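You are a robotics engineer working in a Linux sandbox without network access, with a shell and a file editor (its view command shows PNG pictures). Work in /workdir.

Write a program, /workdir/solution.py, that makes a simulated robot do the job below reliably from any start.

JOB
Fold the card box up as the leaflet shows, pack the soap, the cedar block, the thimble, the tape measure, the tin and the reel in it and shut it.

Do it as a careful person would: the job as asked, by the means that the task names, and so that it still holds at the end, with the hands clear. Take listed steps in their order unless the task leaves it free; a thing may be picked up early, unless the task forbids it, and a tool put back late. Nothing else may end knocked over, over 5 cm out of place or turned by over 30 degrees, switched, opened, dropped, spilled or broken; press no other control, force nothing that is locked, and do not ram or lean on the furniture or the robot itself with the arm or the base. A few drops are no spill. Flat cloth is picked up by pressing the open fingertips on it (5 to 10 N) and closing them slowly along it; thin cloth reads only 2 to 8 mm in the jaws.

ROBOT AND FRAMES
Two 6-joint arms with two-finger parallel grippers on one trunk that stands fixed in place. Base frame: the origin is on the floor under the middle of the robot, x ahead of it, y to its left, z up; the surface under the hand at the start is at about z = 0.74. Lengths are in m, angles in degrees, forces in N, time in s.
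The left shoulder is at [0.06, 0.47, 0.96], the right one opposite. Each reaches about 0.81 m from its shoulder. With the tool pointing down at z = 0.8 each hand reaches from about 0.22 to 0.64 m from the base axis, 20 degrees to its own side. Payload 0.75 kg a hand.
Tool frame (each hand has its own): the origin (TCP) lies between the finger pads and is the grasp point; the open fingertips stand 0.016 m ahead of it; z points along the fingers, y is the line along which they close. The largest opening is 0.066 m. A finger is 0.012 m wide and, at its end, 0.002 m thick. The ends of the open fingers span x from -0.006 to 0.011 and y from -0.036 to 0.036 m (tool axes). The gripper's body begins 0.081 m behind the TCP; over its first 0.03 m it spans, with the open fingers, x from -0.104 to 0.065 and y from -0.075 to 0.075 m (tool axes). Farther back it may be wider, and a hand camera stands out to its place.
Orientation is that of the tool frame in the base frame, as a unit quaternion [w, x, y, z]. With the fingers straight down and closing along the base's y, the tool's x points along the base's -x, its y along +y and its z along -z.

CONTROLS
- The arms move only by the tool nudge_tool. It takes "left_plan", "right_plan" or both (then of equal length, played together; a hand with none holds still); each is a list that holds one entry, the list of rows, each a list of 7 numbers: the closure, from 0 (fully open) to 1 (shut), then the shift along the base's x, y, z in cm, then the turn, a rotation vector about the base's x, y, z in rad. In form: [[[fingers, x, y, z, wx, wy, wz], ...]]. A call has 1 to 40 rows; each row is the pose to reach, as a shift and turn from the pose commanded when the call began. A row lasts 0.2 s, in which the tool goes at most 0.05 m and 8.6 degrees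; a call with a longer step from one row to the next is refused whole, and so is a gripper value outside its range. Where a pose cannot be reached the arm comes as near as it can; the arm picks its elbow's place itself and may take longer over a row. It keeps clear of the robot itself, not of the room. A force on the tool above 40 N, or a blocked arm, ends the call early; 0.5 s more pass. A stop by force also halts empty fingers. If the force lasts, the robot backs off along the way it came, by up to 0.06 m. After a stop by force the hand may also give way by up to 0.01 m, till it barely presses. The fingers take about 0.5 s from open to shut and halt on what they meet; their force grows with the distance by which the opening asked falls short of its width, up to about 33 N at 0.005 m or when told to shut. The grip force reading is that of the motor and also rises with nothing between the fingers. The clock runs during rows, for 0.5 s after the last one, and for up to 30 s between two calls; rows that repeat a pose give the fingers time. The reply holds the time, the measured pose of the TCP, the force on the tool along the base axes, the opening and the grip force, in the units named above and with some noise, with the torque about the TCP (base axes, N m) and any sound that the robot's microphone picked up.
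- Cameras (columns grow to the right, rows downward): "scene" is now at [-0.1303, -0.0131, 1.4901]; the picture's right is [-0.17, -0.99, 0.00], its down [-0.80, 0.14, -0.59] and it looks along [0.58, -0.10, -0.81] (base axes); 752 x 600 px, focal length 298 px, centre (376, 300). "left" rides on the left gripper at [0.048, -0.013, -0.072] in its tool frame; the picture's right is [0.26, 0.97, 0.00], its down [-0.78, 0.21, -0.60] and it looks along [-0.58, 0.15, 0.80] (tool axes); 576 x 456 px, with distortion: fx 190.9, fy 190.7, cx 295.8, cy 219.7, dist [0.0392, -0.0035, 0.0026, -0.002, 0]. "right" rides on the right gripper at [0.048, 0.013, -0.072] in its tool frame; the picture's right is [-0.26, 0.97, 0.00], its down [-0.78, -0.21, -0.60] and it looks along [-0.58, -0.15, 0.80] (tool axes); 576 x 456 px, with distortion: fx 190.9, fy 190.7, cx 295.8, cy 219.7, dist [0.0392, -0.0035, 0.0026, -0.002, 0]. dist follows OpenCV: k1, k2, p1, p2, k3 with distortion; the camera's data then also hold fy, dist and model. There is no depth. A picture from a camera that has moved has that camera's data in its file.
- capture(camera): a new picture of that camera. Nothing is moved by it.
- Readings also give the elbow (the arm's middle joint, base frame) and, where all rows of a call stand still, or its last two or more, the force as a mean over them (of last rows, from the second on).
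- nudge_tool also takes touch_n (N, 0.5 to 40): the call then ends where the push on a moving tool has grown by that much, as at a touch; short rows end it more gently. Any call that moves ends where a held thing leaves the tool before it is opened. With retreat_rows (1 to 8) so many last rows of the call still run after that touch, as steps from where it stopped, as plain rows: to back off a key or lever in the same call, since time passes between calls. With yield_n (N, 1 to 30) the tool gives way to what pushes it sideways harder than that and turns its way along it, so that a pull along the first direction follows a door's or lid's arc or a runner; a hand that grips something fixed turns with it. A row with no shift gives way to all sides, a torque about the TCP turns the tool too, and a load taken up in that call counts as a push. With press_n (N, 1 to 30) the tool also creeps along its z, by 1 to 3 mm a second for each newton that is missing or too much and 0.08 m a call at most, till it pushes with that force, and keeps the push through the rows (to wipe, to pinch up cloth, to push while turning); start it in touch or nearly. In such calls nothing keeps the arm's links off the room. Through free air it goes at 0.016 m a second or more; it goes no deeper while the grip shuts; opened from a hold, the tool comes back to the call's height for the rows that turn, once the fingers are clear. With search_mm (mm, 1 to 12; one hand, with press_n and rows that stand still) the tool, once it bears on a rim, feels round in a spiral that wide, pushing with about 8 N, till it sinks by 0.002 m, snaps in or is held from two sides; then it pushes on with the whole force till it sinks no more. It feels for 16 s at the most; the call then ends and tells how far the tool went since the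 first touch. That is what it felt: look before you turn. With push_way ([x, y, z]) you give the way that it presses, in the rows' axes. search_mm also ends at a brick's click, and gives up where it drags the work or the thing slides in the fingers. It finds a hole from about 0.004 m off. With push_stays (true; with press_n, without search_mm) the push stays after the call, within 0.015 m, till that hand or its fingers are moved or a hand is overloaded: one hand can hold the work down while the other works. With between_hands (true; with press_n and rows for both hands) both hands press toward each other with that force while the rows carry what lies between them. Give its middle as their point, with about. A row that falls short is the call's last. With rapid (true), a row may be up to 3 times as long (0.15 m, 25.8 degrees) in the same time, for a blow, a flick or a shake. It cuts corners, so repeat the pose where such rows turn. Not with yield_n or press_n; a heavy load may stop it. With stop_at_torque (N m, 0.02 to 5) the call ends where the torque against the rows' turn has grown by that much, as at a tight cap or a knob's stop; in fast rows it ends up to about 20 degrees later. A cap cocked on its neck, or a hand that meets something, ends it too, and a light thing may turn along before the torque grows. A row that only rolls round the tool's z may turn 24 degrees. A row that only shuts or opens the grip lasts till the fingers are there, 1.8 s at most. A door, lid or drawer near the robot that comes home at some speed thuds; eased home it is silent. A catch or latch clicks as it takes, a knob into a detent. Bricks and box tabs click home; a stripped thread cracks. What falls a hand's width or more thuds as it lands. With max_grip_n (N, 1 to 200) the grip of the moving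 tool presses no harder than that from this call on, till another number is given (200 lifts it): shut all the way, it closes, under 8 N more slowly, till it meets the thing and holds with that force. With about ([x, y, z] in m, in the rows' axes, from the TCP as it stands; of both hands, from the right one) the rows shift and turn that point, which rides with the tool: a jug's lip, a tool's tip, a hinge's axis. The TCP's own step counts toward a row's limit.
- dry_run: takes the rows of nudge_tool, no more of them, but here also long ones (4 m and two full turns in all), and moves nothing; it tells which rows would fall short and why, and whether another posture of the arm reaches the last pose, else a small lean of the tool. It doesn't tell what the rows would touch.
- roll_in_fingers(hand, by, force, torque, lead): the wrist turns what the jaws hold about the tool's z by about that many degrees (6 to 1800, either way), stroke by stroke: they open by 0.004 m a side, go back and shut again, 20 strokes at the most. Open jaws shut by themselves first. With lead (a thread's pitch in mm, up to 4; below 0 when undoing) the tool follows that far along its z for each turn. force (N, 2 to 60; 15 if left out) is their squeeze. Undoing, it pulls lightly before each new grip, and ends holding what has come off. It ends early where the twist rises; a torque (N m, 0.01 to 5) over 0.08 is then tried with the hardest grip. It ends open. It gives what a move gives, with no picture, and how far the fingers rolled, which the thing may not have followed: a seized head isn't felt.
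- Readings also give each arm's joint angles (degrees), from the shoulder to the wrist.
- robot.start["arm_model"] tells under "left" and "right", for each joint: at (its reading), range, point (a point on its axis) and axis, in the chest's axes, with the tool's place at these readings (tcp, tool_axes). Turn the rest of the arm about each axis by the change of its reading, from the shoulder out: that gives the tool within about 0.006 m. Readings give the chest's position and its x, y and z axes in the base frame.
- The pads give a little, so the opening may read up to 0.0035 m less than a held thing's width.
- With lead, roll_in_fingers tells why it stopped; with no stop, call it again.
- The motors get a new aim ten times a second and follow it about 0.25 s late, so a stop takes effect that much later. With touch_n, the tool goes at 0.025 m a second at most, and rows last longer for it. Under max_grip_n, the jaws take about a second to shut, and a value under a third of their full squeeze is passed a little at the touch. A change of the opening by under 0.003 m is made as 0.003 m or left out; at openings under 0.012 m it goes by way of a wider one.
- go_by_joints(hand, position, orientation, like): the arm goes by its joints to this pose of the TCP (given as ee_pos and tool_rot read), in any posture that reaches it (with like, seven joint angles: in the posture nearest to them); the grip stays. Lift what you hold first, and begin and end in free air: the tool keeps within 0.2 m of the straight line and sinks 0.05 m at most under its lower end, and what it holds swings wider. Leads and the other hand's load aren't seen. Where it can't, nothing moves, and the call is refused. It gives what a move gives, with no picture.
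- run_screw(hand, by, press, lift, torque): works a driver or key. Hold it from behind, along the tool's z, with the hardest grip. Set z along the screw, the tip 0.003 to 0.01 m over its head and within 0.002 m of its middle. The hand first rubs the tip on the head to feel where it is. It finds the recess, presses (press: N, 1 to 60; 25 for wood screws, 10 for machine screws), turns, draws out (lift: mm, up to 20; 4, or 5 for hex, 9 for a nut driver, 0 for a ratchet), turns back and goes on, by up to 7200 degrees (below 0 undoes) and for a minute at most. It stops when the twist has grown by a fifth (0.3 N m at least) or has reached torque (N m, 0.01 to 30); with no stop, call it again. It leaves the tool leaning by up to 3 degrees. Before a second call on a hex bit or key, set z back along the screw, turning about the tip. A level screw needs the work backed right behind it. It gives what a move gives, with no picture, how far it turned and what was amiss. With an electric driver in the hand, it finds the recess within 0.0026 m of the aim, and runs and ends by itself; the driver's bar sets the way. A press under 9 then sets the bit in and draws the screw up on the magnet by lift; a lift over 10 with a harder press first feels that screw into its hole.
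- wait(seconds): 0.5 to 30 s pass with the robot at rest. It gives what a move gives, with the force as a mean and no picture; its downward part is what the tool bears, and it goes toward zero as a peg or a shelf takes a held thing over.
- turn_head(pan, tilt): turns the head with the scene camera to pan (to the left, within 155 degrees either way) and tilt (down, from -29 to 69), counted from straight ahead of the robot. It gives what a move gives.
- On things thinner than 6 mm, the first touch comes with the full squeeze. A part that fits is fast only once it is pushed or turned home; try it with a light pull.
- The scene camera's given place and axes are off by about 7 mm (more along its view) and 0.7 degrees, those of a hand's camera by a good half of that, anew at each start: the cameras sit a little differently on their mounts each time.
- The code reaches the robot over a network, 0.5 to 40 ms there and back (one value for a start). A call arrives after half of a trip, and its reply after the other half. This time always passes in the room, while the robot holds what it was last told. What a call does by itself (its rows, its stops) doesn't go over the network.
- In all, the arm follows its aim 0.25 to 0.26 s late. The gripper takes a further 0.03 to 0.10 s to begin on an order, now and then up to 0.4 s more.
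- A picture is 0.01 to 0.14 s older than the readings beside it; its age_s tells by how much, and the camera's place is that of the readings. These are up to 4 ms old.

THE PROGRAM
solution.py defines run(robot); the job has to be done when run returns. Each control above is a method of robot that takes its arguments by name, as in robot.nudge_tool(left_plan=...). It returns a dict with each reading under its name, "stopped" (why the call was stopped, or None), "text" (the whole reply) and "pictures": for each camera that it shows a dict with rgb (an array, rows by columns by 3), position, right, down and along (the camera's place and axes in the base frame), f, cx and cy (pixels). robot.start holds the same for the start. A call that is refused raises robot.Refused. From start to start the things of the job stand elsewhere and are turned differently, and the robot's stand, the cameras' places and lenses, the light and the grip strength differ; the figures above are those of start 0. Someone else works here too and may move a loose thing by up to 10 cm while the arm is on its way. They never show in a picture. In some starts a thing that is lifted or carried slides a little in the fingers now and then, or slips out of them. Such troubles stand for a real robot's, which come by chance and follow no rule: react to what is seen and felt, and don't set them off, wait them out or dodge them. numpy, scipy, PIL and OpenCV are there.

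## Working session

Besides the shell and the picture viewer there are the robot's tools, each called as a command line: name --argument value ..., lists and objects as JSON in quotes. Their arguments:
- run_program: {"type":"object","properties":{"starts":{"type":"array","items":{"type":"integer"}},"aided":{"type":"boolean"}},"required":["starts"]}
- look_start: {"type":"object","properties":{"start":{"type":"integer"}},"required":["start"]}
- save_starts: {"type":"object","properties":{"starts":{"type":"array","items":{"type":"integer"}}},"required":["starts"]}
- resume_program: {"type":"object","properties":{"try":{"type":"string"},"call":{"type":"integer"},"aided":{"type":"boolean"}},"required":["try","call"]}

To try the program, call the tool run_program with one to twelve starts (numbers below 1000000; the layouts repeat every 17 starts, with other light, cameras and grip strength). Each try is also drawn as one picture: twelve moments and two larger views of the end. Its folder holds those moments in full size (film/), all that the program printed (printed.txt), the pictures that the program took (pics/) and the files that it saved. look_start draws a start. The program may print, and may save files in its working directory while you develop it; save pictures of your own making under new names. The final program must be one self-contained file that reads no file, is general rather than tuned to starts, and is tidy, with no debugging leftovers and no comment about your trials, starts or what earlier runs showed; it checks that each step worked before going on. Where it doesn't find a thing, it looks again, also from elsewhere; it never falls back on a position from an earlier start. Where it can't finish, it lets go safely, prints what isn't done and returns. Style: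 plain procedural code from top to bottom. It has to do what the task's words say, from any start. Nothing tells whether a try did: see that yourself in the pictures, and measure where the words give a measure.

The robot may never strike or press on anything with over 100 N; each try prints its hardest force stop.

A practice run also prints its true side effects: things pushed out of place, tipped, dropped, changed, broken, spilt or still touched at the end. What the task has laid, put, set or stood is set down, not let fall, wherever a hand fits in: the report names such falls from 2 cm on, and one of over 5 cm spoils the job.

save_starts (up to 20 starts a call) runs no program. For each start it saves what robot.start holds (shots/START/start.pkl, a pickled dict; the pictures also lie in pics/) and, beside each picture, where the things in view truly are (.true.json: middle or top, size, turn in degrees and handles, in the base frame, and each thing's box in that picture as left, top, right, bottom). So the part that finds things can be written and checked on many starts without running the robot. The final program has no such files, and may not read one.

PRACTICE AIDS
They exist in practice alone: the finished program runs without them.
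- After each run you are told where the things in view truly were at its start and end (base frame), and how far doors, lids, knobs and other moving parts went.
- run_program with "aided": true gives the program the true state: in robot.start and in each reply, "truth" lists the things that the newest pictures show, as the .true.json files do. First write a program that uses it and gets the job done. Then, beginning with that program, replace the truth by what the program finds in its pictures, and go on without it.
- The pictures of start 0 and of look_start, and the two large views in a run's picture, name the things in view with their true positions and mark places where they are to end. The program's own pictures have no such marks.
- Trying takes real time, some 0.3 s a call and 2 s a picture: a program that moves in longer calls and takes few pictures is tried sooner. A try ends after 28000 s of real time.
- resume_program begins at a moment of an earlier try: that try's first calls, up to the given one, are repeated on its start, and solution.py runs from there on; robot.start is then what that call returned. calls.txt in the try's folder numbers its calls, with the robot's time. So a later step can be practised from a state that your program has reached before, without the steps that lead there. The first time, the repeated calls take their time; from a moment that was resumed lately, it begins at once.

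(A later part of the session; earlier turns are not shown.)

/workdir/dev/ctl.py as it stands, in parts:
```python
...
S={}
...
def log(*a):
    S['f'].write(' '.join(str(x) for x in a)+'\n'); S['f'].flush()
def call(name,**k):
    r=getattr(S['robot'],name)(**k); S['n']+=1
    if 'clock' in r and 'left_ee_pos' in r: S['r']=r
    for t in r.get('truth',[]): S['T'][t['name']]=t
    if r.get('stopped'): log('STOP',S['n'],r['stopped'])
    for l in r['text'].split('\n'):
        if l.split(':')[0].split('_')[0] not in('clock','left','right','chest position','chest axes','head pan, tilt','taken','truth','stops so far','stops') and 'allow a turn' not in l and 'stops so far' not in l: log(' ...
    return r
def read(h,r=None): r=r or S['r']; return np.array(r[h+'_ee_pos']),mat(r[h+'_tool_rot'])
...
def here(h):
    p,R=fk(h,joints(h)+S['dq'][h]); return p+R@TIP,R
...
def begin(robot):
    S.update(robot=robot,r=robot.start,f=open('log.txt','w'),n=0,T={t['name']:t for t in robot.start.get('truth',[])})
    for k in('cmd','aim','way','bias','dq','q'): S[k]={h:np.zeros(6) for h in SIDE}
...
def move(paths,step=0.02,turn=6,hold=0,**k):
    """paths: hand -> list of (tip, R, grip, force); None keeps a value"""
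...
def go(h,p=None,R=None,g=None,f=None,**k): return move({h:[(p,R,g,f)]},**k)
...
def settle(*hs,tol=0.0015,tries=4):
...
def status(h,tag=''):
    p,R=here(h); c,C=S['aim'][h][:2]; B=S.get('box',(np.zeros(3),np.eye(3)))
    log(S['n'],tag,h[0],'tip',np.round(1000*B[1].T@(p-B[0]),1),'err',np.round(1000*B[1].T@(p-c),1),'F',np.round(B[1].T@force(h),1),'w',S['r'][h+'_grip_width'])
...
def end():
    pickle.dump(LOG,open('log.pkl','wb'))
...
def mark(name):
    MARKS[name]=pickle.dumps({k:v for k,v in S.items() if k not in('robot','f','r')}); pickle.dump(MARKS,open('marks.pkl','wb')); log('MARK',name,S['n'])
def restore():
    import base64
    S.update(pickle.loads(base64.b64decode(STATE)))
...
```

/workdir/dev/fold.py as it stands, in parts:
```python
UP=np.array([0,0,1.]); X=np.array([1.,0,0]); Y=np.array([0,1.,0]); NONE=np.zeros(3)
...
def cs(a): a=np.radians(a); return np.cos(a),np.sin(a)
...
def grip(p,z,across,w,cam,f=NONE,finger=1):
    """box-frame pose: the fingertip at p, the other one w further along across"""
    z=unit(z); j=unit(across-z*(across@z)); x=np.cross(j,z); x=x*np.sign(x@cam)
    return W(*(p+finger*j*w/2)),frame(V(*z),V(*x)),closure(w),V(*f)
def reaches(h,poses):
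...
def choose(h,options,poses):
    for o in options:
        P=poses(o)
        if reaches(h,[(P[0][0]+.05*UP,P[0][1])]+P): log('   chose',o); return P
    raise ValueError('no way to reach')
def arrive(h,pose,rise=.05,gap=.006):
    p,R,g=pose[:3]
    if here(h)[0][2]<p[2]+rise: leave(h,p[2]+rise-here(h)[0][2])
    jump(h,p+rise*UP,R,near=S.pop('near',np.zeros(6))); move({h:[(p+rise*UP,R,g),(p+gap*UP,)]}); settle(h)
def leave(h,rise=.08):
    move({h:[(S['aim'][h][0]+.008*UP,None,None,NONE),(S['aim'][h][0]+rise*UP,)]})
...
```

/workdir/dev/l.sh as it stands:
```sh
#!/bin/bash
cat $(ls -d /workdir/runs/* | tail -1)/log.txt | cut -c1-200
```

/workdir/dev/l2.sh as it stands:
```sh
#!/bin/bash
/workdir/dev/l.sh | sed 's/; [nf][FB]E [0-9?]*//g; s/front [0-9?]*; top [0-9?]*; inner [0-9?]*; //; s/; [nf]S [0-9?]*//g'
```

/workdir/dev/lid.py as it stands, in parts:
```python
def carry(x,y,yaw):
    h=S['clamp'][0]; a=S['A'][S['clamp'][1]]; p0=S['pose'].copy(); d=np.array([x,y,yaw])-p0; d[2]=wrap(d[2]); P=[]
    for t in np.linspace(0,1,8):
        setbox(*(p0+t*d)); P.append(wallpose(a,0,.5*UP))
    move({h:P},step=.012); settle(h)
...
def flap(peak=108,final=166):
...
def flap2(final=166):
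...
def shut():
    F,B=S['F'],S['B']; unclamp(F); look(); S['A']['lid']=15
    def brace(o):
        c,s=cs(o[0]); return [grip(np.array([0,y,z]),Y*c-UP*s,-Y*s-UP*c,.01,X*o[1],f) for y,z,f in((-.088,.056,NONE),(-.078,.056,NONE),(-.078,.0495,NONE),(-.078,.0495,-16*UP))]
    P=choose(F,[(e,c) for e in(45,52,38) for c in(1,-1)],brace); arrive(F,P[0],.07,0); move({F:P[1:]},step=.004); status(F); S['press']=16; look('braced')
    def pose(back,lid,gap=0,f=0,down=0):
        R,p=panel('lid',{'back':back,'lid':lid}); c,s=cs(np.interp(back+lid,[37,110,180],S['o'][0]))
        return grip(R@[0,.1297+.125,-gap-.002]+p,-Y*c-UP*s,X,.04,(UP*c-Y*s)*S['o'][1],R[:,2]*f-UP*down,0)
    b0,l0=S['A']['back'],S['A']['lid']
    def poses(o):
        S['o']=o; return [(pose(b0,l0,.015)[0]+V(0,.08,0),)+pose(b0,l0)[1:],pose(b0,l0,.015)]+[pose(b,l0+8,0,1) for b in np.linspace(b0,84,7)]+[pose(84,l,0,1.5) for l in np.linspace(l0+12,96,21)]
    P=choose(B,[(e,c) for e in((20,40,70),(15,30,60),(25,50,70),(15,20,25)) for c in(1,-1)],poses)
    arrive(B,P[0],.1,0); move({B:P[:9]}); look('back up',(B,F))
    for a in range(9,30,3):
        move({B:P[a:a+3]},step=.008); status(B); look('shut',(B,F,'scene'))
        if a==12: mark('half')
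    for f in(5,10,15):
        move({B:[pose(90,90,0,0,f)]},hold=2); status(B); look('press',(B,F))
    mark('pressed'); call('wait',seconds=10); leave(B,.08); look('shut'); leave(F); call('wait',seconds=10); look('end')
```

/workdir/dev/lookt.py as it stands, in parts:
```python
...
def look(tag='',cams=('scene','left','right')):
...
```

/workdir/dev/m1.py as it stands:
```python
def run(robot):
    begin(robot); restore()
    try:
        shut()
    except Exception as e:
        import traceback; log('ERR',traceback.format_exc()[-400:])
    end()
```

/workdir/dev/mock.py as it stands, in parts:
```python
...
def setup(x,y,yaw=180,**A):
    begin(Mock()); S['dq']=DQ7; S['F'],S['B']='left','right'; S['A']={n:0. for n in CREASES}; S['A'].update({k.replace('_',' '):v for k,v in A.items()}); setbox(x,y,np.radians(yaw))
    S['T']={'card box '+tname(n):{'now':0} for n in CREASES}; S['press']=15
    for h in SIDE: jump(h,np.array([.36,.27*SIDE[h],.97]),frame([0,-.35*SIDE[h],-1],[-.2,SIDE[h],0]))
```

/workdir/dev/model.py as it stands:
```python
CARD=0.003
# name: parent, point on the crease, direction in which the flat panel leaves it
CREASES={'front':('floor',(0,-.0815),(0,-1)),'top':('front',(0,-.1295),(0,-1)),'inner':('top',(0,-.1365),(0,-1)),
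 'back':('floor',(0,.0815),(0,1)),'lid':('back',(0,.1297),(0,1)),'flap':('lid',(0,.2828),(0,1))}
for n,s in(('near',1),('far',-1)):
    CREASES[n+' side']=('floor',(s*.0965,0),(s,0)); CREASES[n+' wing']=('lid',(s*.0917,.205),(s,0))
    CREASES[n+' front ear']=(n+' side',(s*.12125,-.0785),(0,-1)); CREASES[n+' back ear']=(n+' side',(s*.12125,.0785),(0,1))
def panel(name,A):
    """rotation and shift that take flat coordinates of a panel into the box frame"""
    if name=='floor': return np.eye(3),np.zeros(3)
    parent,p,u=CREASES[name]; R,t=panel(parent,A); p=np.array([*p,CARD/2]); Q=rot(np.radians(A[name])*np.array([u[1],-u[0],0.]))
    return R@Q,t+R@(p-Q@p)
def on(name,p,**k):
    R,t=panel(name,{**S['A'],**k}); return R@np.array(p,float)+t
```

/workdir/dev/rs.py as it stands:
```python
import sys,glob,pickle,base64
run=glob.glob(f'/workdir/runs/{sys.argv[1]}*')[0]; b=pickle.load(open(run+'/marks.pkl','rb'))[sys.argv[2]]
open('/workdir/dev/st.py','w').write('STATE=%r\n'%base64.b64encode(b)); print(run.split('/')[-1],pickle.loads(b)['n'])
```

View /workdir/dev/v.png

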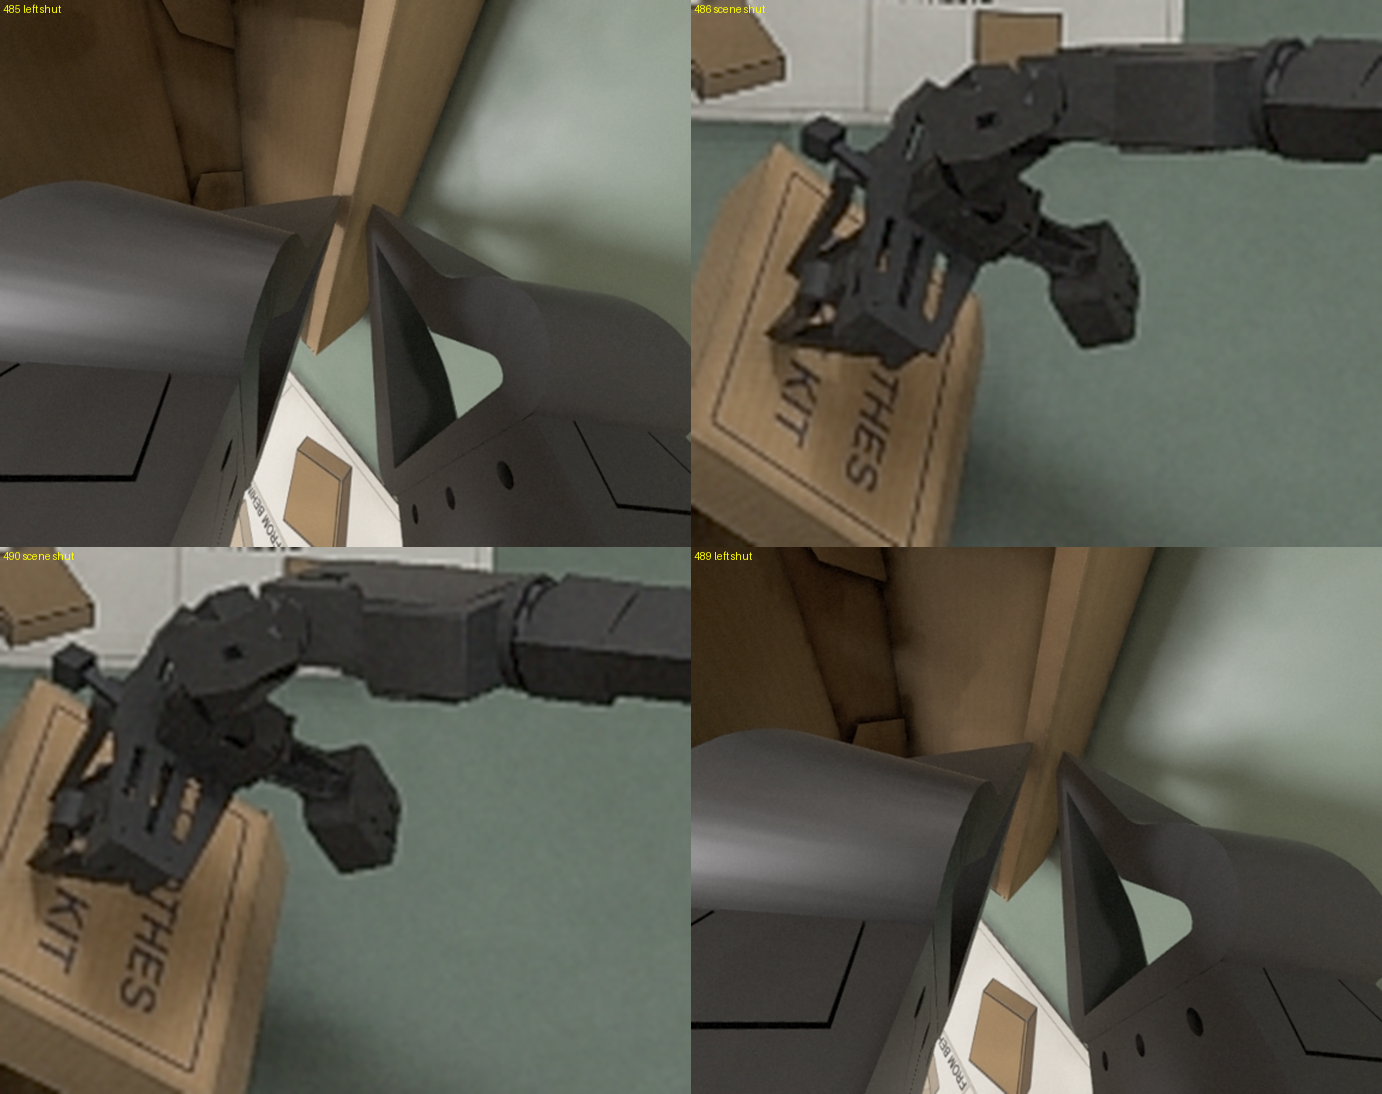

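```bash
cd /workdir/dev
cat >> lid.py <<'E'
def wing2(name,final=166):
    B=S['B']; s=np.sign(CREASES[name][1][0]); t0=S['A'][name]
    def poses(o):
        cam,lean,more=o; R,p=panel('lid',{**S['A'],'back':S['A']['back']+more})
        def pose(t,gap=0,off=0):
            c,sn=cs((180-t)/2); b=-s*X*c+R[:,2]*sn; z=-R[:,1]*cs(lean)[0]+b*cs(lean)[1]
            return grip(R@[s*.0917,.24,CARD/2]+p+b*.022*c-off*z,z,s*X*sn+R[:,2]*c,.054*sn+.003*c+gap,cam*b,NONE,0)
        return [pose(t0,.024,.07),pose(t0,.024),pose(t0)]+[pose(t) for t in np.linspace(t0,final,15)]+[pose(t) for t in np.linspace(final,100,5)]+[pose(100,.028),pose(100,.028,.07)]
    P=choose(B,[(c,l,0) for l in(28,20,35,12) for c in(-1,1)],poses); arrive(B,P[0],.03,0); move({B:P[1:2]}); settle(B); move({B:P[2:3]},max_grip_n=200); status(B); look('gripped',(B,))
    for a in(3,6,9,12,15):
        move({B:P[a:a+3]}); status(B); look('wing',(B,'scene'))
    call('wait',seconds=12); move({B:P[18:]}); leave(B,.04); look(name)
E
python3 - <<'E'
s=open('m1.py').read()
s=s.replace("shut()","look(); wing2('near wing'); wing2('far wing'); mark('wings'); flap(); flap2(); mark('flap'); shut()")
open('m1.py','w').write(s)
s=open('lid.py').read()
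s=s.replace("""status(B); look('shut',(B,F,'scene'))
""","""status(B); look('shut',(B,F,'scene'))
        if np.linalg.norm(here(B)[0]-S['aim'][B][0])>.02: raise ValueError('jam')
""")
open('lid.py','w').write(s)
E
python3 rs.py 050 wings; ./mk.sh st.py ctl.py model.py lookt.py fold.py lid.py m1.py
```

```text
050_start7 400
```

resume_program --try "050_start7" --call 400 --aided true

```text
start 7: the program ran to its end; ended at 532 s after 3 calls; force stops 0; side effects: care box right side is still touched; picture: runs/055_start7/film.png
truly, at the start (base frame, m): card box middle [0.451, 0.01, 0.741], turned -174.0 degrees; soap middle [0.57, 0.316, 0.75], turned -145.0 degrees; card box inside top [0.451, 0.009, 0.743], turned -174.0 degrees; cedar block middle [0.404, -0.362, 0.749], turned -159.0 degrees; thimble middle [0.612, -0.432, 0.751], turned -69.0 degrees; tape measure middle [0.283, -0.286, 0.748], turned -47.0 degrees; tin middle [0.456, 0.268, 0.749], turned 136.0 degrees; reel middle [0.378, 0.354, 0.752], turned -112.0 degrees; card box inner wall middle [0.434, 0.17, 0.741], turned to 0.0 degrees (shut 90.0, open 0.0); card box wall top middle [0.437, 0.143, 0.741], turned to -0.0 degrees (shut 90.0, open 0.0); card box front wall middle [0.44, 0.116, 0.741], turned to -0.0 degrees (shut 90.0, open 0.0); card box right front ear middle [0.32, 0.104, 0.741], turned to -0.0 degrees (shut 90.0, open 0.0); card box right side middle [0.331, -0.003, 0.741], turned to 0.0 degrees (shut 90.0, open 0.0); card box left front ear middle [0.559, 0.13, 0.741], turned to -0.0 degrees (shut 90.0, open 0.0); card box right back ear middle [0.343, -0.107, 0.741], turned to 0.0 degrees (shut 90.0, open 0.0); card box left side middle [0.571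, 0.024, 0.741], turned to 0.0 degrees (shut 90.0, open 0.0)
truly, at the end (base frame, m): card box middle [0.399, 0.032, 0.742], turned 166.0 degrees; soap middle [0.57, 0.316, 0.75], turned -145.0 degrees; card box inside top [0.398, 0.03, 0.743], turned 166.0 degrees; cedar block middle [0.404, -0.362, 0.749], turned -159.0 degrees; thimble middle [0.612, -0.432, 0.751], turned -69.0 degrees; tape measure middle [0.283, -0.286, 0.748], turned -47.0 degrees; tin middle [0.514, 0.256, 0.749], turned 136.0 degrees; reel middle [0.378, 0.354, 0.752], turned -112.0 degrees; card box right side middle [0.306, 0.055, 0.766], turned to 91.4 degrees (shut 90.0, open 0.0); card box inner wall middle [0.417, 0.104, 0.767], turned to 98.9 degrees (shut 90.0, open 0.0); card box wall top middle [0.418, 0.108, 0.79], turned to 80.1 degrees (shut 90.0, open 0.0); card box front wall middle [0.419, 0.111, 0.766], turned to 89.5 degrees (shut 90.0, open 0.0); card box right back ear middle [0.312, -0.028, 0.765], turned to 87.9 degrees (shut 90.0, open 0.0); card box lid flap middle [0.344, -0.183, 0.911], turned to -12.7 degrees (shut 90.0, open 0.0); card box left lid wing middle [0.452, -0.135, 0.85], turned to 87.3 degrees (shut 90.0, open 0.0); card box left front ear middle [0.483, 0.091, 0.766], turned to 89.6 degrees (shut 90.0, open 0.0)
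truly, parts that move: card box inner wall turns from 90 (shut) to 0 (open) degrees: 0 at the start, 0 to 98.9 on the way, 98.9 at the end; card box wall top turns from 90 (shut) to 0 (open) degrees: -0 at the start, -0 to 80.1 on the way, 80.1 at the end; card box front wall turns from 90 (shut) to 0 (open) degrees: -0 at the start, -0 to 89.5 on the way, 89.5 at the end; card box right front ear turns from 90 (shut) to 0 (open) degrees: -0 at the start, -0 to -0 on the way, -0 at the end; card box right side turns from 90 (shut) to 0 (open) degrees: 0 at the start, 0 to 91.4 on the way, 91.4 at the end; card box left front ear turns from 90 (shut) to 0 (open) degrees: -0 at the start, -0 to 89.6 on the way, 89.6 at the end; card box right back ear turns from 90 (shut) to 0 (open) degrees: 0 at the start, 0 to 87.9 on the way, 87.9 at the end; card box left side turns from 90 (shut) to 0 (open) degrees: 0 at the start, 0 to 0 on the way, 0 at the end
```

```bash
cd /workdir/dev; ./l2.sh
```

```text
403  | back 43?; lid 11?; flap -13; nW 86?; fW 87 | 0.3987 0.0318 165.8 0.742 0
ERR ; flap2(); mark('flap'); shut()
            ~~~~~^^^^^^^^^^^^^
  File "solution.py", line 430, in wing2
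    P=choose(B,[(c,l,0) for l in(28,20,35,12) for c in(-1,1)],poses); arrive(B,P[0],.03,0); move({B:P[1:2]}); settle(B); move({B:P[2:3]},max_grip_n=200); status(B); look('gripped',(B,))
  File "solution.py", line 220, in choose
    raise ValueError('no way to reach')
ValueError: no way to reach
```

```bash
cd /workdir/dev; cat > /tmp/t3.py <<'E'
import sys
for f in 'ctl model lookt fold lid mock'.split(): exec(open(f'/workdir/dev/{f}.py').read())
for pose in ((.3987,.0318,165.8),(.41,.085,180),(.42,.10,195)):
  for name in('near wing','far wing'):
    setup(*pose,back=43,lid=11,near_wing=86,far_wing=87); print(pose,name)
    try: wing2(name)
    except Exception as e: print(e)
E
python3 /tmp/t3.py
```

```text
(0.3987, 0.0318, 165.8) near wing
(-1, 28, 0) (array([ 62., -11., 137.,  13., -33.,  -1., 100.,  -6.]), array([ 68.,   7., 156.,  77., -23.,  21., 140., 999.]))
(1, 28, 0) (array([  63.,  -10.,  137.,   13.,  -34., -180.,   71.,  -58.]), array([  69.,    8.,  157.,   77.,  -24., -159.,  112.,  999.]))
(-1, 20, 0) (array([ 58., -14., 136.,  -4., -19., -10., 115., 999.]), array([ 62.,   4., 151.,  81.,  -7.,  34., 161., 999.]))
(1, 20, 0) (array([  59.,  -14.,  137.,    0.,  -20., -179.,   89.,  -41.]), array([ 63.,   5., 151.,  80.,  -8., 177., 136., 999.]))
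(-1, 35, 0) (array([ 65.,  -5., 137.,  19., -45.,   3.,  87., -28.]), array([ 75.,  11., 159.,  78., -33.,  19., 120., 999.]))
(1, 35, 0) (array([  66.,   -4.,  137.,   20.,  -47., -176.,   55.,  -76.]), array([  76.,   12.,  160.,   78.,  -34., -161.,   90.,   -8.]))
(-1, 12, 0) (array([  53.,  -14.,  135.,    7.,    2., -104.,  130.,  999.]), array([ 56.,   3., 144., 131.,  10.,  60., 180., 999.]))
(1, 12, 0) (array([  53.,  -14.,  135., -134.,   -8., -174.,  107.,    4.]), array([ 57.,   3., 145., 140.,   9., 178., 159., 999.]))
no way to reach
(0.3987, 0.0318, 165.8) far wing
   chose (-1, 28, 0)
(0.41, 0.085, 180) near wing
   chose (-1, 35, 0)
(0.41, 0.085, 180) far wing
   chose (-1, 28, 0)
(0.42, 0.1, 195) near wing
   chose (-1, 28, 0)
(0.42, 0.1, 195) far wing
(-1, 28, 0) far
(1, 28, 0) far
(-1, 20, 0) far
(1, 20, 0) far
(-1, 35, 0) far
(1, 35, 0) far
(-1, 12, 0) far
(1, 12, 0) far
no way to reach
```

```bash
cd /workdir/dev; cat > /tmp/t3.py <<'E'
import sys,io,contextlib
for f in 'ctl model lookt fold lid mock'.split(): exec(open(f'/workdir/dev/{f}.py').read())
class Done(Exception): pass
def choose(h,options,poses):
    for i,o in enumerate(options):
        P=poses(o)
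        if reaches(h,[(P[0][0]+.03*UP,P[0][1])]+P): raise Done(i)
    raise Done('-')
def t(f,*a):
    try: f(*a)
    except Done as e: return str(e)
for yaw in (165,172,180):
 for x in(.40,.42):
  for y in(.03,.06,.09):
    setup(x,y,yaw,back=43,lid=11); o=[t(wing,'near wing'),t(wing,'far wing'),t(flap)]
    setup(x,y,yaw,back=43,lid=11,near_wing=86,far_wing=87); o+=[t(wing2,'near wing'),t(wing2,'far wing')]
    setup(x,y,yaw,back=24,lid=13,flap=60); o+=[t(flap2)]
    print(yaw,x,y,o)
E
python3 /tmp/t3.py
```

```text
165 0.4 0.03 ['2', '0', '2', '-', '0', '0']
165 0.4 0.06 ['2', '0', '2', '-', '0', '0']
165 0.4 0.09 ['2', '12', '0', '-', '0', '0']
165 0.42 0.03 ['2', '0', '2', '0', '0', '0']
165 0.42 0.06 ['2', '12', '2', '0', '0', '0']
165 0.42 0.09 ['2', '12', '0', '0', '0', '0']
172 0.4 0.03 ['-', '4', '2', '0', '0', '0']
172 0.4 0.06 ['4', '12', '2', '0', '0', '0']
172 0.4 0.09 ['4', '12', '2', '0', '0', '0']
172 0.42 0.03 ['-', '12', '2', '4', '0', '0']
172 0.42 0.06 ['4', '12', '2', '4', '0', '0']
172 0.42 0.09 ['4', '12', '2', '0', '0', '0']
180 0.4 0.03 ['13', '12', '0', '4', '0', '0']
180 0.4 0.06 ['13', '12', '0', '4', '0', '0']
180 0.4 0.09 ['0', '16', '0', '4', '0', '0']
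180 0.42 0.03 ['13', '12', '0', '4', '0', '0']
180 0.42 0.06 ['13', '16', '0', '4', '0', '0']
180 0.42 0.09 ['0', '-', '0', '4', '0', '0']
```

```bash
cd /workdir/dev; sed -i "s/look(); wing2('near wing')/look(); carry(.42,.03,np.radians(165)); look(); wing2('near wing')/" m1.py; ./mk.sh st.py ctl.py model.py lookt.py fold.py lid.py m1.py
```

```text
(no output)
```

resume_program --try "050_start7" --call 400 --aided true

```text
start 7: the program ran to its end; ended at 535 s after 7 calls; force stops 0; side effects: care box right side is still touched; picture: runs/056_start7/film.png
truly, at the start (base frame, m): card box middle [0.451, 0.01, 0.741], turned -174.0 degrees; soap middle [0.57, 0.316, 0.75], turned -145.0 degrees; card box inside top [0.451, 0.009, 0.743], turned -174.0 degrees; cedar block middle [0.404, -0.362, 0.749], turned -159.0 degrees; thimble middle [0.612, -0.432, 0.751], turned -69.0 degrees; tape measure middle [0.283, -0.286, 0.748], turned -47.0 degrees; tin middle [0.456, 0.268, 0.749], turned 136.0 degrees; reel middle [0.378, 0.354, 0.752], turned -112.0 degrees; card box inner wall middle [0.434, 0.17, 0.741], turned to 0.0 degrees (shut 90.0, open 0.0); card box wall top middle [0.437, 0.143, 0.741], turned to -0.0 degrees (shut 90.0, open 0.0); card box front wall middle [0.44, 0.116, 0.741], turned to -0.0 degrees (shut 90.0, open 0.0); card box right front ear middle [0.32, 0.104, 0.741], turned to -0.0 degrees (shut 90.0, open 0.0); card box right side middle [0.331, -0.003, 0.741], turned to 0.0 degrees (shut 90.0, open 0.0); card box left front ear middle [0.559, 0.13, 0.741], turned to -0.0 degrees (shut 90.0, open 0.0); card box right back ear middle [0.343, -0.107, 0.741], turned to 0.0 degrees (shut 90.0,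 open 0.0); card box left side middle [0.571, 0.024, 0.741], turned to 0.0 degrees (shut 90.0, open 0.0)
truly, at the end (base frame, m): card box middle [0.418, 0.029, 0.743], turned 166.0 degrees; soap middle [0.57, 0.316, 0.75], turned -145.0 degrees; card box inside top [0.418, 0.027, 0.744], turned 166.0 degrees; cedar block middle [0.404, -0.362, 0.749], turned -159.0 degrees; thimble middle [0.612, -0.432, 0.751], turned -69.0 degrees; tape measure middle [0.283, -0.286, 0.748], turned -47.0 degrees; tin middle [0.514, 0.256, 0.749], turned 136.0 degrees; reel middle [0.378, 0.354, 0.752], turned -112.0 degrees; card box right side middle [0.326, 0.053, 0.768], turned to 91.4 degrees (shut 90.0, open 0.0); card box inner wall middle [0.437, 0.102, 0.768], turned to 98.9 degrees (shut 90.0, open 0.0); card box wall top middle [0.438, 0.105, 0.791], turned to 80.1 degrees (shut 90.0, open 0.0); card box front wall middle [0.439, 0.108, 0.766], turned to 89.5 degrees (shut 90.0, open 0.0); card box right back ear middle [0.332, -0.03, 0.767], turned to 87.9 degrees (shut 90.0, open 0.0); card box lid flap middle [0.365, -0.185, 0.914], turned to -12.7 degrees (shut 90.0, open 0.0); card box left lid wing middle [0.472, -0.137, 0.852], turned to 87.3 degrees (shut 90.0, open 0.0); card box back wall middle [0.394, -0.067, 0.76], turned to 43.0 degrees (shut 90.0, open 0.0)
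truly, parts that move: card box inner wall turns from 90 (shut) to 0 (open) degrees: 0 at the start, 0 to 98.9 on the way, 98.9 at the end; card box wall top turns from 90 (shut) to 0 (open) degrees: -0 at the start, -0 to 80.1 on the way, 80.1 at the end; card box front wall turns from 90 (shut) to 0 (open) degrees: -0 at the start, -0 to 89.5 on the way, 89.5 at the end; card box right front ear turns from 90 (shut) to 0 (open) degrees: -0 at the start, -0 to -0 on the way, -0 at the end; card box right side turns from 90 (shut) to 0 (open) degrees: 0 at the start, 0 to 91.4 on the way, 91.4 at the end; card box left front ear turns from 90 (shut) to 0 (open) degrees: -0 at the start, -0 to 89.6 on the way, 89.6 at the end; card box right back ear turns from 90 (shut) to 0 (open) degrees: 0 at the start, 0 to 87.9 on the way, 87.9 at the end; card box left side turns from 90 (shut) to 0 (open) degrees: 0 at the start, 0 to 0 on the way, 0 at the end
```

```bash
cd /workdir/dev; ./l2.sh
```

```text
403  | back 43?; lid 11?; flap -13; nW 86?; fW 87 | 0.3987 0.0318 165.8 0.742 0
407  | back 43; lid 11?; flap -13; nW 86?; fW 87 | 0.4186 0.0291 165.7 0.743 1
ERR                                             ~~~~~^^^^^^^^^^^^^
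  File "solution.py", line 430, in wing2
    P=choose(B,[(c,l,0) for l in(28,20,35,12) for c in(-1,1)],poses); arrive(B,P[0],.03,0); move({B:P[1:2]}); settle(B); move({B:P[2:3]},max_grip_n=200); status(B); look('gripped',(B,))
  File "solution.py", line 220, in choose
    raise ValueError('no way to reach')
ValueError: no way to reach
```

```bash
cd /workdir/dev; sed -i "s/for l in(28,20,35,12) for c/for l in(28,25,31,23,35,20,40,12) for c/" lid.py; sed -i "s/np.radians(165)); look()/np.radians(165)); go(S['F'],f=-12*UP); look()/" m1.py; cat > /tmp/t3.py <<'E'
for f in 'ctl model lookt fold lid mock'.split(): exec(open(f'/workdir/dev/{f}.py').read())
setup(.4186,.0291,165.7,back=43,lid=11,near_wing=86,far_wing=87); wing2('near wing')
E
python3 /tmp/t3.py; ./mk.sh st.py ctl.py model.py lookt.py fold.py lid.py m1.py
```

```text
   chose (-1, 31, 0)
```

resume_program --try "050_start7" --call 400 --aided true

```text
start 7: the program ran to its end; ended at 536 s after 8 calls; force stops 0; side effects: care box right side is still touched; picture: runs/057_start7/film.png
truly, at the start (base frame, m): card box middle [0.451, 0.01, 0.741], turned -174.0 degrees; soap middle [0.57, 0.316, 0.75], turned -145.0 degrees; card box inside top [0.451, 0.009, 0.743], turned -174.0 degrees; cedar block middle [0.404, -0.362, 0.749], turned -159.0 degrees; thimble middle [0.612, -0.432, 0.751], turned -69.0 degrees; tape measure middle [0.283, -0.286, 0.748], turned -47.0 degrees; tin middle [0.456, 0.268, 0.749], turned 136.0 degrees; reel middle [0.378, 0.354, 0.752], turned -112.0 degrees; card box inner wall middle [0.434, 0.17, 0.741], turned to 0.0 degrees (shut 90.0, open 0.0); card box wall top middle [0.437, 0.143, 0.741], turned to -0.0 degrees (shut 90.0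, open 0.0); card box front wall middle [0.44, 0.116, 0.741], turned to -0.0 degrees (shut 90.0, open 0.0); card box right front ear middle [0.32, 0.104, 0.741], turned to -0.0 degrees (shut 90.0, open 0.0); card box right side middle [0.331, -0.003, 0.741], turned to 0.0 degrees (shut 90.0, open 0.0); card box left front ear middle [0.559, 0.13, 0.741], turned to -0.0 degrees (shut 90.0, open 0.0); card box right back ear middle [0.343, -0.107, 0.741], turned to 0.0 degrees (shut 90.0, open 0.0); card box left side middle [0.571, 0.024, 0.741], turned to 0.0 degrees (shut 90.0, open 0.0)
truly, at the end (base frame, m): card box middle [0.418, 0.03, 0.741], turned 165.0 degrees; soap middle [0.57, 0.316, 0.75], turned -145.0 degrees; card box inside top [0.417, 0.028, 0.743], turned 165.0 degrees; cedar block middle [0.404, -0.362, 0.749], turned -159.0 degrees; thimble middle [0.612, -0.432, 0.751], turned -69.0 degrees; tape measure middle [0.283, -0.286, 0.748], turned -47.0 degrees; tin middle [0.514, 0.256, 0.749], turned 136.0 degrees; reel middle [0.378, 0.354, 0.752], turned -112.0 degrees; card box right side middle [0.325, 0.054, 0.766], turned to 91.4 degrees (shut 90.0, open 0.0); card box inner wall middle [0.437, 0.102, 0.767], turned to 98.9 degrees (shut 90.0, open 0.0); card box wall top middle [0.438, 0.105, 0.79], turned to 80.1 degrees (shut 90.0, open 0.0); card box front wall middle [0.439, 0.109, 0.766], turned to 89.5 degrees (shut 90.0, open 0.0); card box right back ear middle [0.331, -0.029, 0.765], turned to 87.9 degrees (shut 90.0, open 0.0); card box lid flap middle [0.361, -0.185, 0.911], turned to -12.7 degrees (shut 90.0, open 0.0); card box left lid wing middle [0.469, -0.138, 0.849], turned to 87.3 degrees (shut 90.0, open 0.0); card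 box left front ear middle [0.504, 0.088, 0.766], turned to 89.6 degrees (shut 90.0, open 0.0)
truly, parts that move: card box inner wall turns from 90 (shut) to 0 (open) degrees: 0 at the start, 0 to 98.9 on the way, 98.9 at the end; card box wall top turns from 90 (shut) to 0 (open) degrees: -0 at the start, -0 to 80.1 on the way, 80.1 at the end; card box front wall turns from 90 (shut) to 0 (open) degrees: -0 at the start, -0 to 89.5 on the way, 89.5 at the end; card box right front ear turns from 90 (shut) to 0 (open) degrees: -0 at the start, -0 to -0 on the way, -0 at the end; card box right side turns from 90 (shut) to 0 (open) degrees: 0 at the start, 0 to 91.4 on the way, 91.4 at the end; card box left front ear turns from 90 (shut) to 0 (open) degrees: -0 at the start, -0 to 89.6 on the way, 89.6 at the end; card box right back ear turns from 90 (shut) to 0 (open) degrees: 0 at the start, 0 to 87.9 on the way, 87.9 at the end; card box left side turns from 90 (shut) to 0 (open) degrees: 0 at the start, 0 to 0 on the way, 0 at the end
```

```bash
cd /workdir/dev; ./l2.sh
```

```text
403  | back 43?; lid 11?; flap -13; nW 86?; fW 87 | 0.3987 0.0318 165.8 0.742 0
408  | back 43?; lid 11?; flap -13; nW 86?; fW 87 | 0.4179 0.0295 165.0 0.741 0
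ERR                                 ~~~~~^^^^^^^^^^^^^
  File "solution.py", line 430, in wing2
    P=choose(B,[(c,l,0) for l in(28,25,31,23,35,20,40,12) for c in(-1,1)],poses); arrive(B,P[0],.03,0); move({B:P[1:2]}); settle(B); move({B:P[2:3]},max_grip_n=200); status(B); look('gripped',(B,))
  File "solution.py", line 220, in choose
    raise ValueError('no way to reach')
ValueError: no way to reach
```

```bash
cd /workdir/dev; cat > m1.py <<'E'
def to(x,y,yaw): carry(x,y,np.radians(yaw)); go(S['F'],f=-12*UP); look()
def run(robot):
    begin(robot); restore()
    try:
        look(); to(.435,.03,165); wing2('near wing'); to(.41,.03,165); wing2('far wing'); mark('wings'); flap(); flap2(); mark('flap'); shut()
    except Exception as e:
        import traceback; log('ERR',traceback.format_exc()[-400:])
    end()
E
cat > /tmp/t3.py <<'E'
for f in 'ctl model lookt fold lid mock'.split(): exec(open(f'/workdir/dev/{f}.py').read())
for x in(.43,.435,.44):
  setup(x,.0291,165,back=43,lid=11,near_wing=86,far_wing=87); wing2('near wing')
E
python3 /tmp/t3.py; ./mk.sh st.py ctl.py model.py lookt.py fold.py lid.py m1.py
```

```text
   chose (-1, 31, 0)
   chose (-1, 31, 0)
   chose (-1, 31, 0)
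```

resume_program --try "050_start7" --call 400 --aided true

```text
start 7: the program ran to its end; ended at 609 s after 75 calls; force stops 0; side effects: care box right side is still touched; picture: runs/058_start7/film.png
truly, at the start (base frame, m): card box middle [0.451, 0.01, 0.741], turned -174.0 degrees; soap middle [0.57, 0.316, 0.75], turned -145.0 degrees; card box inside top [0.451, 0.009, 0.743], turned -174.0 degrees; cedar block middle [0.404, -0.362, 0.749], turned -159.0 degrees; thimble middle [0.612, -0.432, 0.751], turned -69.0 degrees; tape measure middle [0.283, -0.286, 0.748], turned -47.0 degrees; tin middle [0.456, 0.268, 0.749], turned 136.0 degrees; reel middle [0.378, 0.354, 0.752], turned -112.0 degrees; card box inner wall middle [0.434, 0.17, 0.741], turned to 0.0 degrees (shut 90.0, open 0.0); card box wall top middle [0.437, 0.143, 0.741], turned to -0.0 degrees (shut 90.0, open 0.0); card box front wall middle [0.44, 0.116, 0.741], turned to -0.0 degrees (shut 90.0, open 0.0); card box right front ear middle [0.32, 0.104, 0.741], turned to -0.0 degrees (shut 90.0, open 0.0); card box right side middle [0.331, -0.003, 0.741], turned to 0.0 degrees (shut 90.0, open 0.0); card box left front ear middle [0.559, 0.13, 0.741], turned to -0.0 degrees (shut 90.0, open 0.0); card box right back ear middle [0.343, -0.107, 0.741], turned to 0.0 degrees (shut 90.0, open 0.0); card box left side middle [0.571, 0.024, 0.741], turned to 0.0 degrees (shut 90.0, open 0.0)
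truly, at the end (base frame, m): card box middle [0.405, 0.032, 0.741], turned 164.0 degrees; soap middle [0.57, 0.316, 0.75], turned -145.0 degrees; card box inside top [0.405, 0.031, 0.743], turned 164.0 degrees; cedar block middle [0.404, -0.362, 0.749], turned -159.0 degrees; thimble middle [0.612, -0.432, 0.751], turned -69.0 degrees; tape measure middle [0.283, -0.286, 0.748], turned -47.0 degrees; tin middle [0.514, 0.256, 0.749], turned 136.0 degrees; reel middle [0.378, 0.354, 0.752], turned -112.0 degrees; card box right side middle [0.313, 0.059, 0.766], turned to 91.1 degrees (shut 90.0, open 0.0); card box inner wall middle [0.426, 0.104, 0.767], turned to 98.9 degrees (shut 90.0, open 0.0); card box wall top middle [0.427, 0.108, 0.79], turned to 80.1 degrees (shut 90.0, open 0.0); card box front wall middle [0.428, 0.111, 0.766], turned to 89.5 degrees (shut 90.0, open 0.0); card box right back ear middle [0.317, -0.024, 0.765], turned to 87.6 degrees (shut 90.0, open 0.0); card box lid flap middle [0.346, -0.171, 0.918], turned to -12.7 degrees (shut 90.0, open 0.0); card box left lid wing middle [0.454, -0.131, 0.853], turned to 88.6 degrees (shut 90.0, open 0.0); card box back wall middle [0.377, -0.063, 0.759], turned to 44.9 degrees (shut 90.0, open 0.0)
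truly, parts that move: card box inner wall turns from 90 (shut) to 0 (open) degrees: 0 at the start, 0 to 98.9 on the way, 98.9 at the end; card box wall top turns from 90 (shut) to 0 (open) degrees: -0 at the start, -0 to 80.1 on the way, 80.1 at the end; card box front wall turns from 90 (shut) to 0 (open) degrees: -0 at the start, -0 to 89.5 on the way, 89.5 at the end; card box right front ear turns from 90 (shut) to 0 (open) degrees: -0 at the start, -0 to -0 on the way, -0 at the end; card box right side turns from 90 (shut) to 0 (open) degrees: 0 at the start, 0 to 91.4 on the way, 91.1 at the end; card box left front ear turns from 90 (shut) to 0 (open) degrees: -0 at the start, -0 to 89.6 on the way, 89.6 at the end; card box right back ear turns from 90 (shut) to 0 (open) degrees: 0 at the start, 0 to 87.9 on the way, 87.6 at the end; card box left side turns from 90 (shut) to 0 (open) degrees: 0 at the start, 0 to 0 on the way, 0 at the end
```

```bash
cd /workdir/dev; ./l2.sh
```

```text
403  | back 43?; lid 11?; flap -13; nW 86?; fW 87 | 0.3987 0.0318 165.8 0.742 0
408  | back 43?; lid 11?; flap -13; nW 86?; fW 87 | 0.4330 0.0291 165.1 0.741 0
   chose (-1, 31, 0)
416  r tip [ 80.1 172.6 130.5] err [-1.3 -0.3  0.5] F [-0.8 -0.4 -2.1] w 0.0422
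417 gripped | back 44; lid 12; flap -13; nW 92; fW 87? | 0.4329 0.0292 165.1 0.742 0
418  r tip [ 80.6 170.9 130.3] err [ 1.3 -2.1  0.3] F [ 0.5  0.3 -1.5] w 0.0385
420 wing | back 43; lid 13; flap -13; nW 96; fW 87? | 0.4329 0.0293 165.1 0.741 0
421  r tip [ 78.7 172.  129.8] err [ 2.7 -1.8  0.4] F [ 1.9  0.6 -1.9] w 0.0318
423 wing | back 43; lid 13; flap -13; nW 107; fW 87? | 0.4336 0.0299 165.4 0.741 0
424  r tip [ 77.6 172.9 128.6] err [ 3.  -2.8  0.2] F [ 1.2  1.6 -1.3] w 0.0241
426 wing | back 43; lid 13; flap -13; nW 122; fW 87? | 0.4342 0.0302 165.8 0.741 0
427  r tip [ 77.8 175.5 126.7] err [ 3.4 -2.1 -0.2] F [1.6 0.3 0.9] w 0.0178
429 wing | back 42; lid 13; flap -13; nW 136; fW 87? | 0.4347 0.0304 166.0 0.741 0
430  r tip [ 77.8 179.1 124.8] err [ 3.8 -1.1 -0.2] F [ 0.1 -0.6  0. ] w 0.0107
432 wing | back 42; lid 12; flap -13; nW 154; fW 87? | 0.4347 0.0306 166.0 0.742 0
438 near wing | back 42; lid 12; flap -13; nW 92; fW 87? | 0.4353 0.0308 166.3 0.742 0
445  | back 42; lid 12; flap -13; nW 92; fW 87? | 0.4089 0.0330 165.0 0.742 0
   chose (-1, 28, 0)
453  r tip [-81.  172.2 129.1] err [ 0.2 -0.8 -0.6] F [-0.2  0.4  1.5] w 0.0407
454 gripped | back 43; lid 12; flap -13; nW 92?; fW 90 | 0.4083 0.0333 164.9 0.742 0
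455  r tip [-83.4 174.1 130.3] err [-3.4  1.   0.7] F [2.1 1.3 0.8] w 0.037
457 wing | back 42; lid 12; flap -13; nW 92?; fW 91 | 0.4081 0.0332 164.6 0.742 0
458  r tip [-83.9 174.9 130.1] err [-5.9  1.6  1. ] F [0.5 2.6 0.4] w 0.0303
460 wing | back 43; lid 12; flap -13; nW 92?; fW 98 | 0.4076 0.0328 164.2 0.742 0
461  r tip [-83.5 176.8 128.9] err [-6.6  3.1  0.9] F [0.5 2.  0.8] w 0.0237
463 wing | back 42; lid 12; flap -13; nW 92?; fW 110 | 0.4066 0.0324 163.8 0.742 0
464  r tip [-84.4 177.  128.1] err [-7.5  2.4  1.6] F [-0.1  2.2  1.3] w 0.0178
466 wing | back 42; lid 12; flap -13; nW 92?; fW 122 | 0.4060 0.0319 163.6 0.742 0
STOP 467 stopped in row 3 (right hand): the held thing left the tool; the commanded pose is now the measured one
   ! 467 stopped in row 3 (right hand): the held thing left the tool; the commanded pose is now the measured one
467  r tip [-83.7 177.6 126.9] err [0. 0. 0.] F [ 0.1 -0.2  0.4] w 0.0107
469 wing | back 43; lid 13; flap -13; nW 92?; fW 145 | 0.4057 0.0316 163.4 0.742 0
475 far wing | back 45; lid 13?; flap -13; nW 92?; fW 89 | 0.4052 0.0320 163.7 0.741 0
MARK wings 475
ERR                                    ~~~~^^
  File "solution.py", line 385, in flap
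    P=choose(B,[(c,l,m) for m in(35,45) for l in(20,10,30,0) for c in(-1,1)],poses); arrive(B,P[0],.03,0); move({B:P[1:2]}); settle(B); move({B:P[2:3]},hold=3,max_grip_n=200); status(B); look('gripped
  File "solution.py", line 220, in choose
    raise ValueError('no way to reach')
ValueError: no way to reach
```

```bash
cd /workdir/dev; python3 - <<'E'
s=open('lid.py').read()
s=s.replace("cam*b,NONE,0)\n        return [pose(t0,.024,.07)","cam*b,b*2.5*(gap==0),0)\n        return [pose(t0,.024,.07)")
s=s.replace("def wing2(name,final=166)","def wing2(name,final=172)")
s=s.replace("for m in(35,45) for l in(20,10,30,0) for c","for m in(35,45,55,25) for l in(20,10,30,0,40,-10,-20) for c")
open('lid.py','w').write(s)
s=open('m1.py').read()
s=s.replace("look(); to(.435,.03,165); wing2('near wing'); to(.41,.03,165); wing2('far wing');","look(); wing2('far wing'); to(.435,.03,165); wing2('near wing'); to(.41,.03,170);")
open('m1.py','w').write(s)
E
cat > /tmp/t3.py <<'E'
for f in 'ctl model lookt fold lid mock'.split(): exec(open(f'/workdir/dev/{f}.py').read())
def mark(*a): pass
for b in(41,45):
  setup(.408,.031,170,back=b,lid=13,flap=-13); flap()
E
python3 /tmp/t3.py; python3 rs.py 058 wings; ./mk.sh st.py ctl.py model.py lookt.py fold.py lid.py m1.py
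```

```text
   chose (-1, 10, 35)
   chose (-1, 10, 35)
058_start7 475
```

resume_program --try "058_start7" --call 475 --aided true

```text
start 7: the program ran to its end; ended at 787 s after 183 calls; force stops 0; side effects: care box roll is still touched; care box lid is still touched; care box does not stay where it was left; picture: runs/059_start7/film.png
truly, at the start (base frame, m): card box middle [0.451, 0.01, 0.741], turned -174.0 degrees; soap middle [0.57, 0.316, 0.75], turned -145.0 degrees; card box inside top [0.451, 0.009, 0.743], turned -174.0 degrees; cedar block middle [0.404, -0.362, 0.749], turned -159.0 degrees; thimble middle [0.612, -0.432, 0.751], turned -69.0 degrees; tape measure middle [0.283, -0.286, 0.748], turned -47.0 degrees; tin middle [0.456, 0.268, 0.749], turned 136.0 degrees; reel middle [0.378, 0.354, 0.752], turned -112.0 degrees; card box inner wall middle [0.434, 0.17, 0.741], turned to 0.0 degrees (shut 90.0, open 0.0); card box wall top middle [0.437, 0.143, 0.741], turned to -0.0 degrees (shut 90.0, open 0.0); card box front wall middle [0.44, 0.116, 0.741], turned to -0.0 degrees (shut 90.0, open 0.0); card box right front ear middle [0.32, 0.104, 0.741], turned to -0.0 degrees (shut 90.0, open 0.0); card box right side middle [0.331, -0.003, 0.741], turned to 0.0 degrees (shut 90.0, open 0.0); card box left front ear middle [0.559, 0.13, 0.741], turned to -0.0 degrees (shut 90.0, open 0.0); card box right back ear middle [0.343, -0.107, 0.741], turned to 0.0 degrees (shut 90.0, open 0.0); card box left side middle [0.571, 0.024, 0.741], turned to 0.0 degrees (shut 90.0, open 0.0)
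truly, at the end (base frame, m): soap middle [0.57, 0.316, 0.75], turned -145.0 degrees; cedar block middle [0.404, -0.362, 0.749], turned -159.0 degrees; tape measure middle [0.283, -0.286, 0.748], turned -47.0 degrees; tin middle [0.514, 0.256, 0.749], turned 136.0 degrees; reel middle [0.378, 0.354, 0.752], turned -112.0 degrees; card box wall top middle [0.42, 0.112, 0.789], turned to 89.9 degrees (shut 90.0, open 0.0); card box lid flap middle [0.42, 0.108, 0.811], turned to 94.6 degrees (shut 90.0, open 0.0); card box front wall middle [0.42, 0.112, 0.765], turned to 90.5 degrees (shut 90.0, open 0.0); card box inner wall middle [0.419, 0.105, 0.766], turned to 89.3 degrees (shut 90.0, open 0.0); card box lid middle [0.406, 0.032, 0.822], turned to 73.8 degrees (shut 90.0, open 0.0); card box right lid wing middle [0.319, 0.053, 0.804], turned to 98.5 degrees (shut 90.0, open 0.0); card box left lid wing middle [0.496, 0.022, 0.804], turned to 95.3 degrees (shut 90.0, open 0.0); card box right side middle [0.311, 0.05, 0.777], turned to 90.7 degrees (shut 90.0, open 0.0); card box left side middle [0.501, 0.016, 0.777], turned to 89.2 degrees (shut 90.0, open 0.0); card box back wall middle [0.392, -0.046, 0.789], turned to 90.8 degrees (shut 90.0, open 0.0); leaflet middle [0.773, -0.03, 0.873], turned -98.0 degrees
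truly, parts that move: card box inner wall turns from 90 (shut) to 0 (open) degrees: 0 at the start, 0 to 98.9 on the way, 89.3 at the end; card box wall top turns from 90 (shut) to 0 (open) degrees: -0 at the start, -0 to 89.9 on the way, 89.9 at the end; card box front wall turns from 90 (shut) to 0 (open) degrees: -0 at the start, -0 to 90.5 on the way, 90.5 at the end; card box right front ear turns from 90 (shut) to 0 (open) degrees: -0 at the start, -0 to 89.6 on the way, 89.6 at the end; card box right side turns from 90 (shut) to 0 (open) degrees: 0 at the start, 0 to 91.6 on the way, 90.7 at the end; card box left front ear turns from 90 (shut) to 0 (open) degrees: -0 at the start, -0 to 89.6 on the way, 89.6 at the end; card box right back ear turns from 90 (shut) to 0 (open) degrees: 0 at the start, 0 to 88.4 on the way, 86.7 at the end; card box left side turns from 90 (shut) to 0 (open) degrees: 0 at the start, 0 to 89.2 on the way, 89.2 at the end
```

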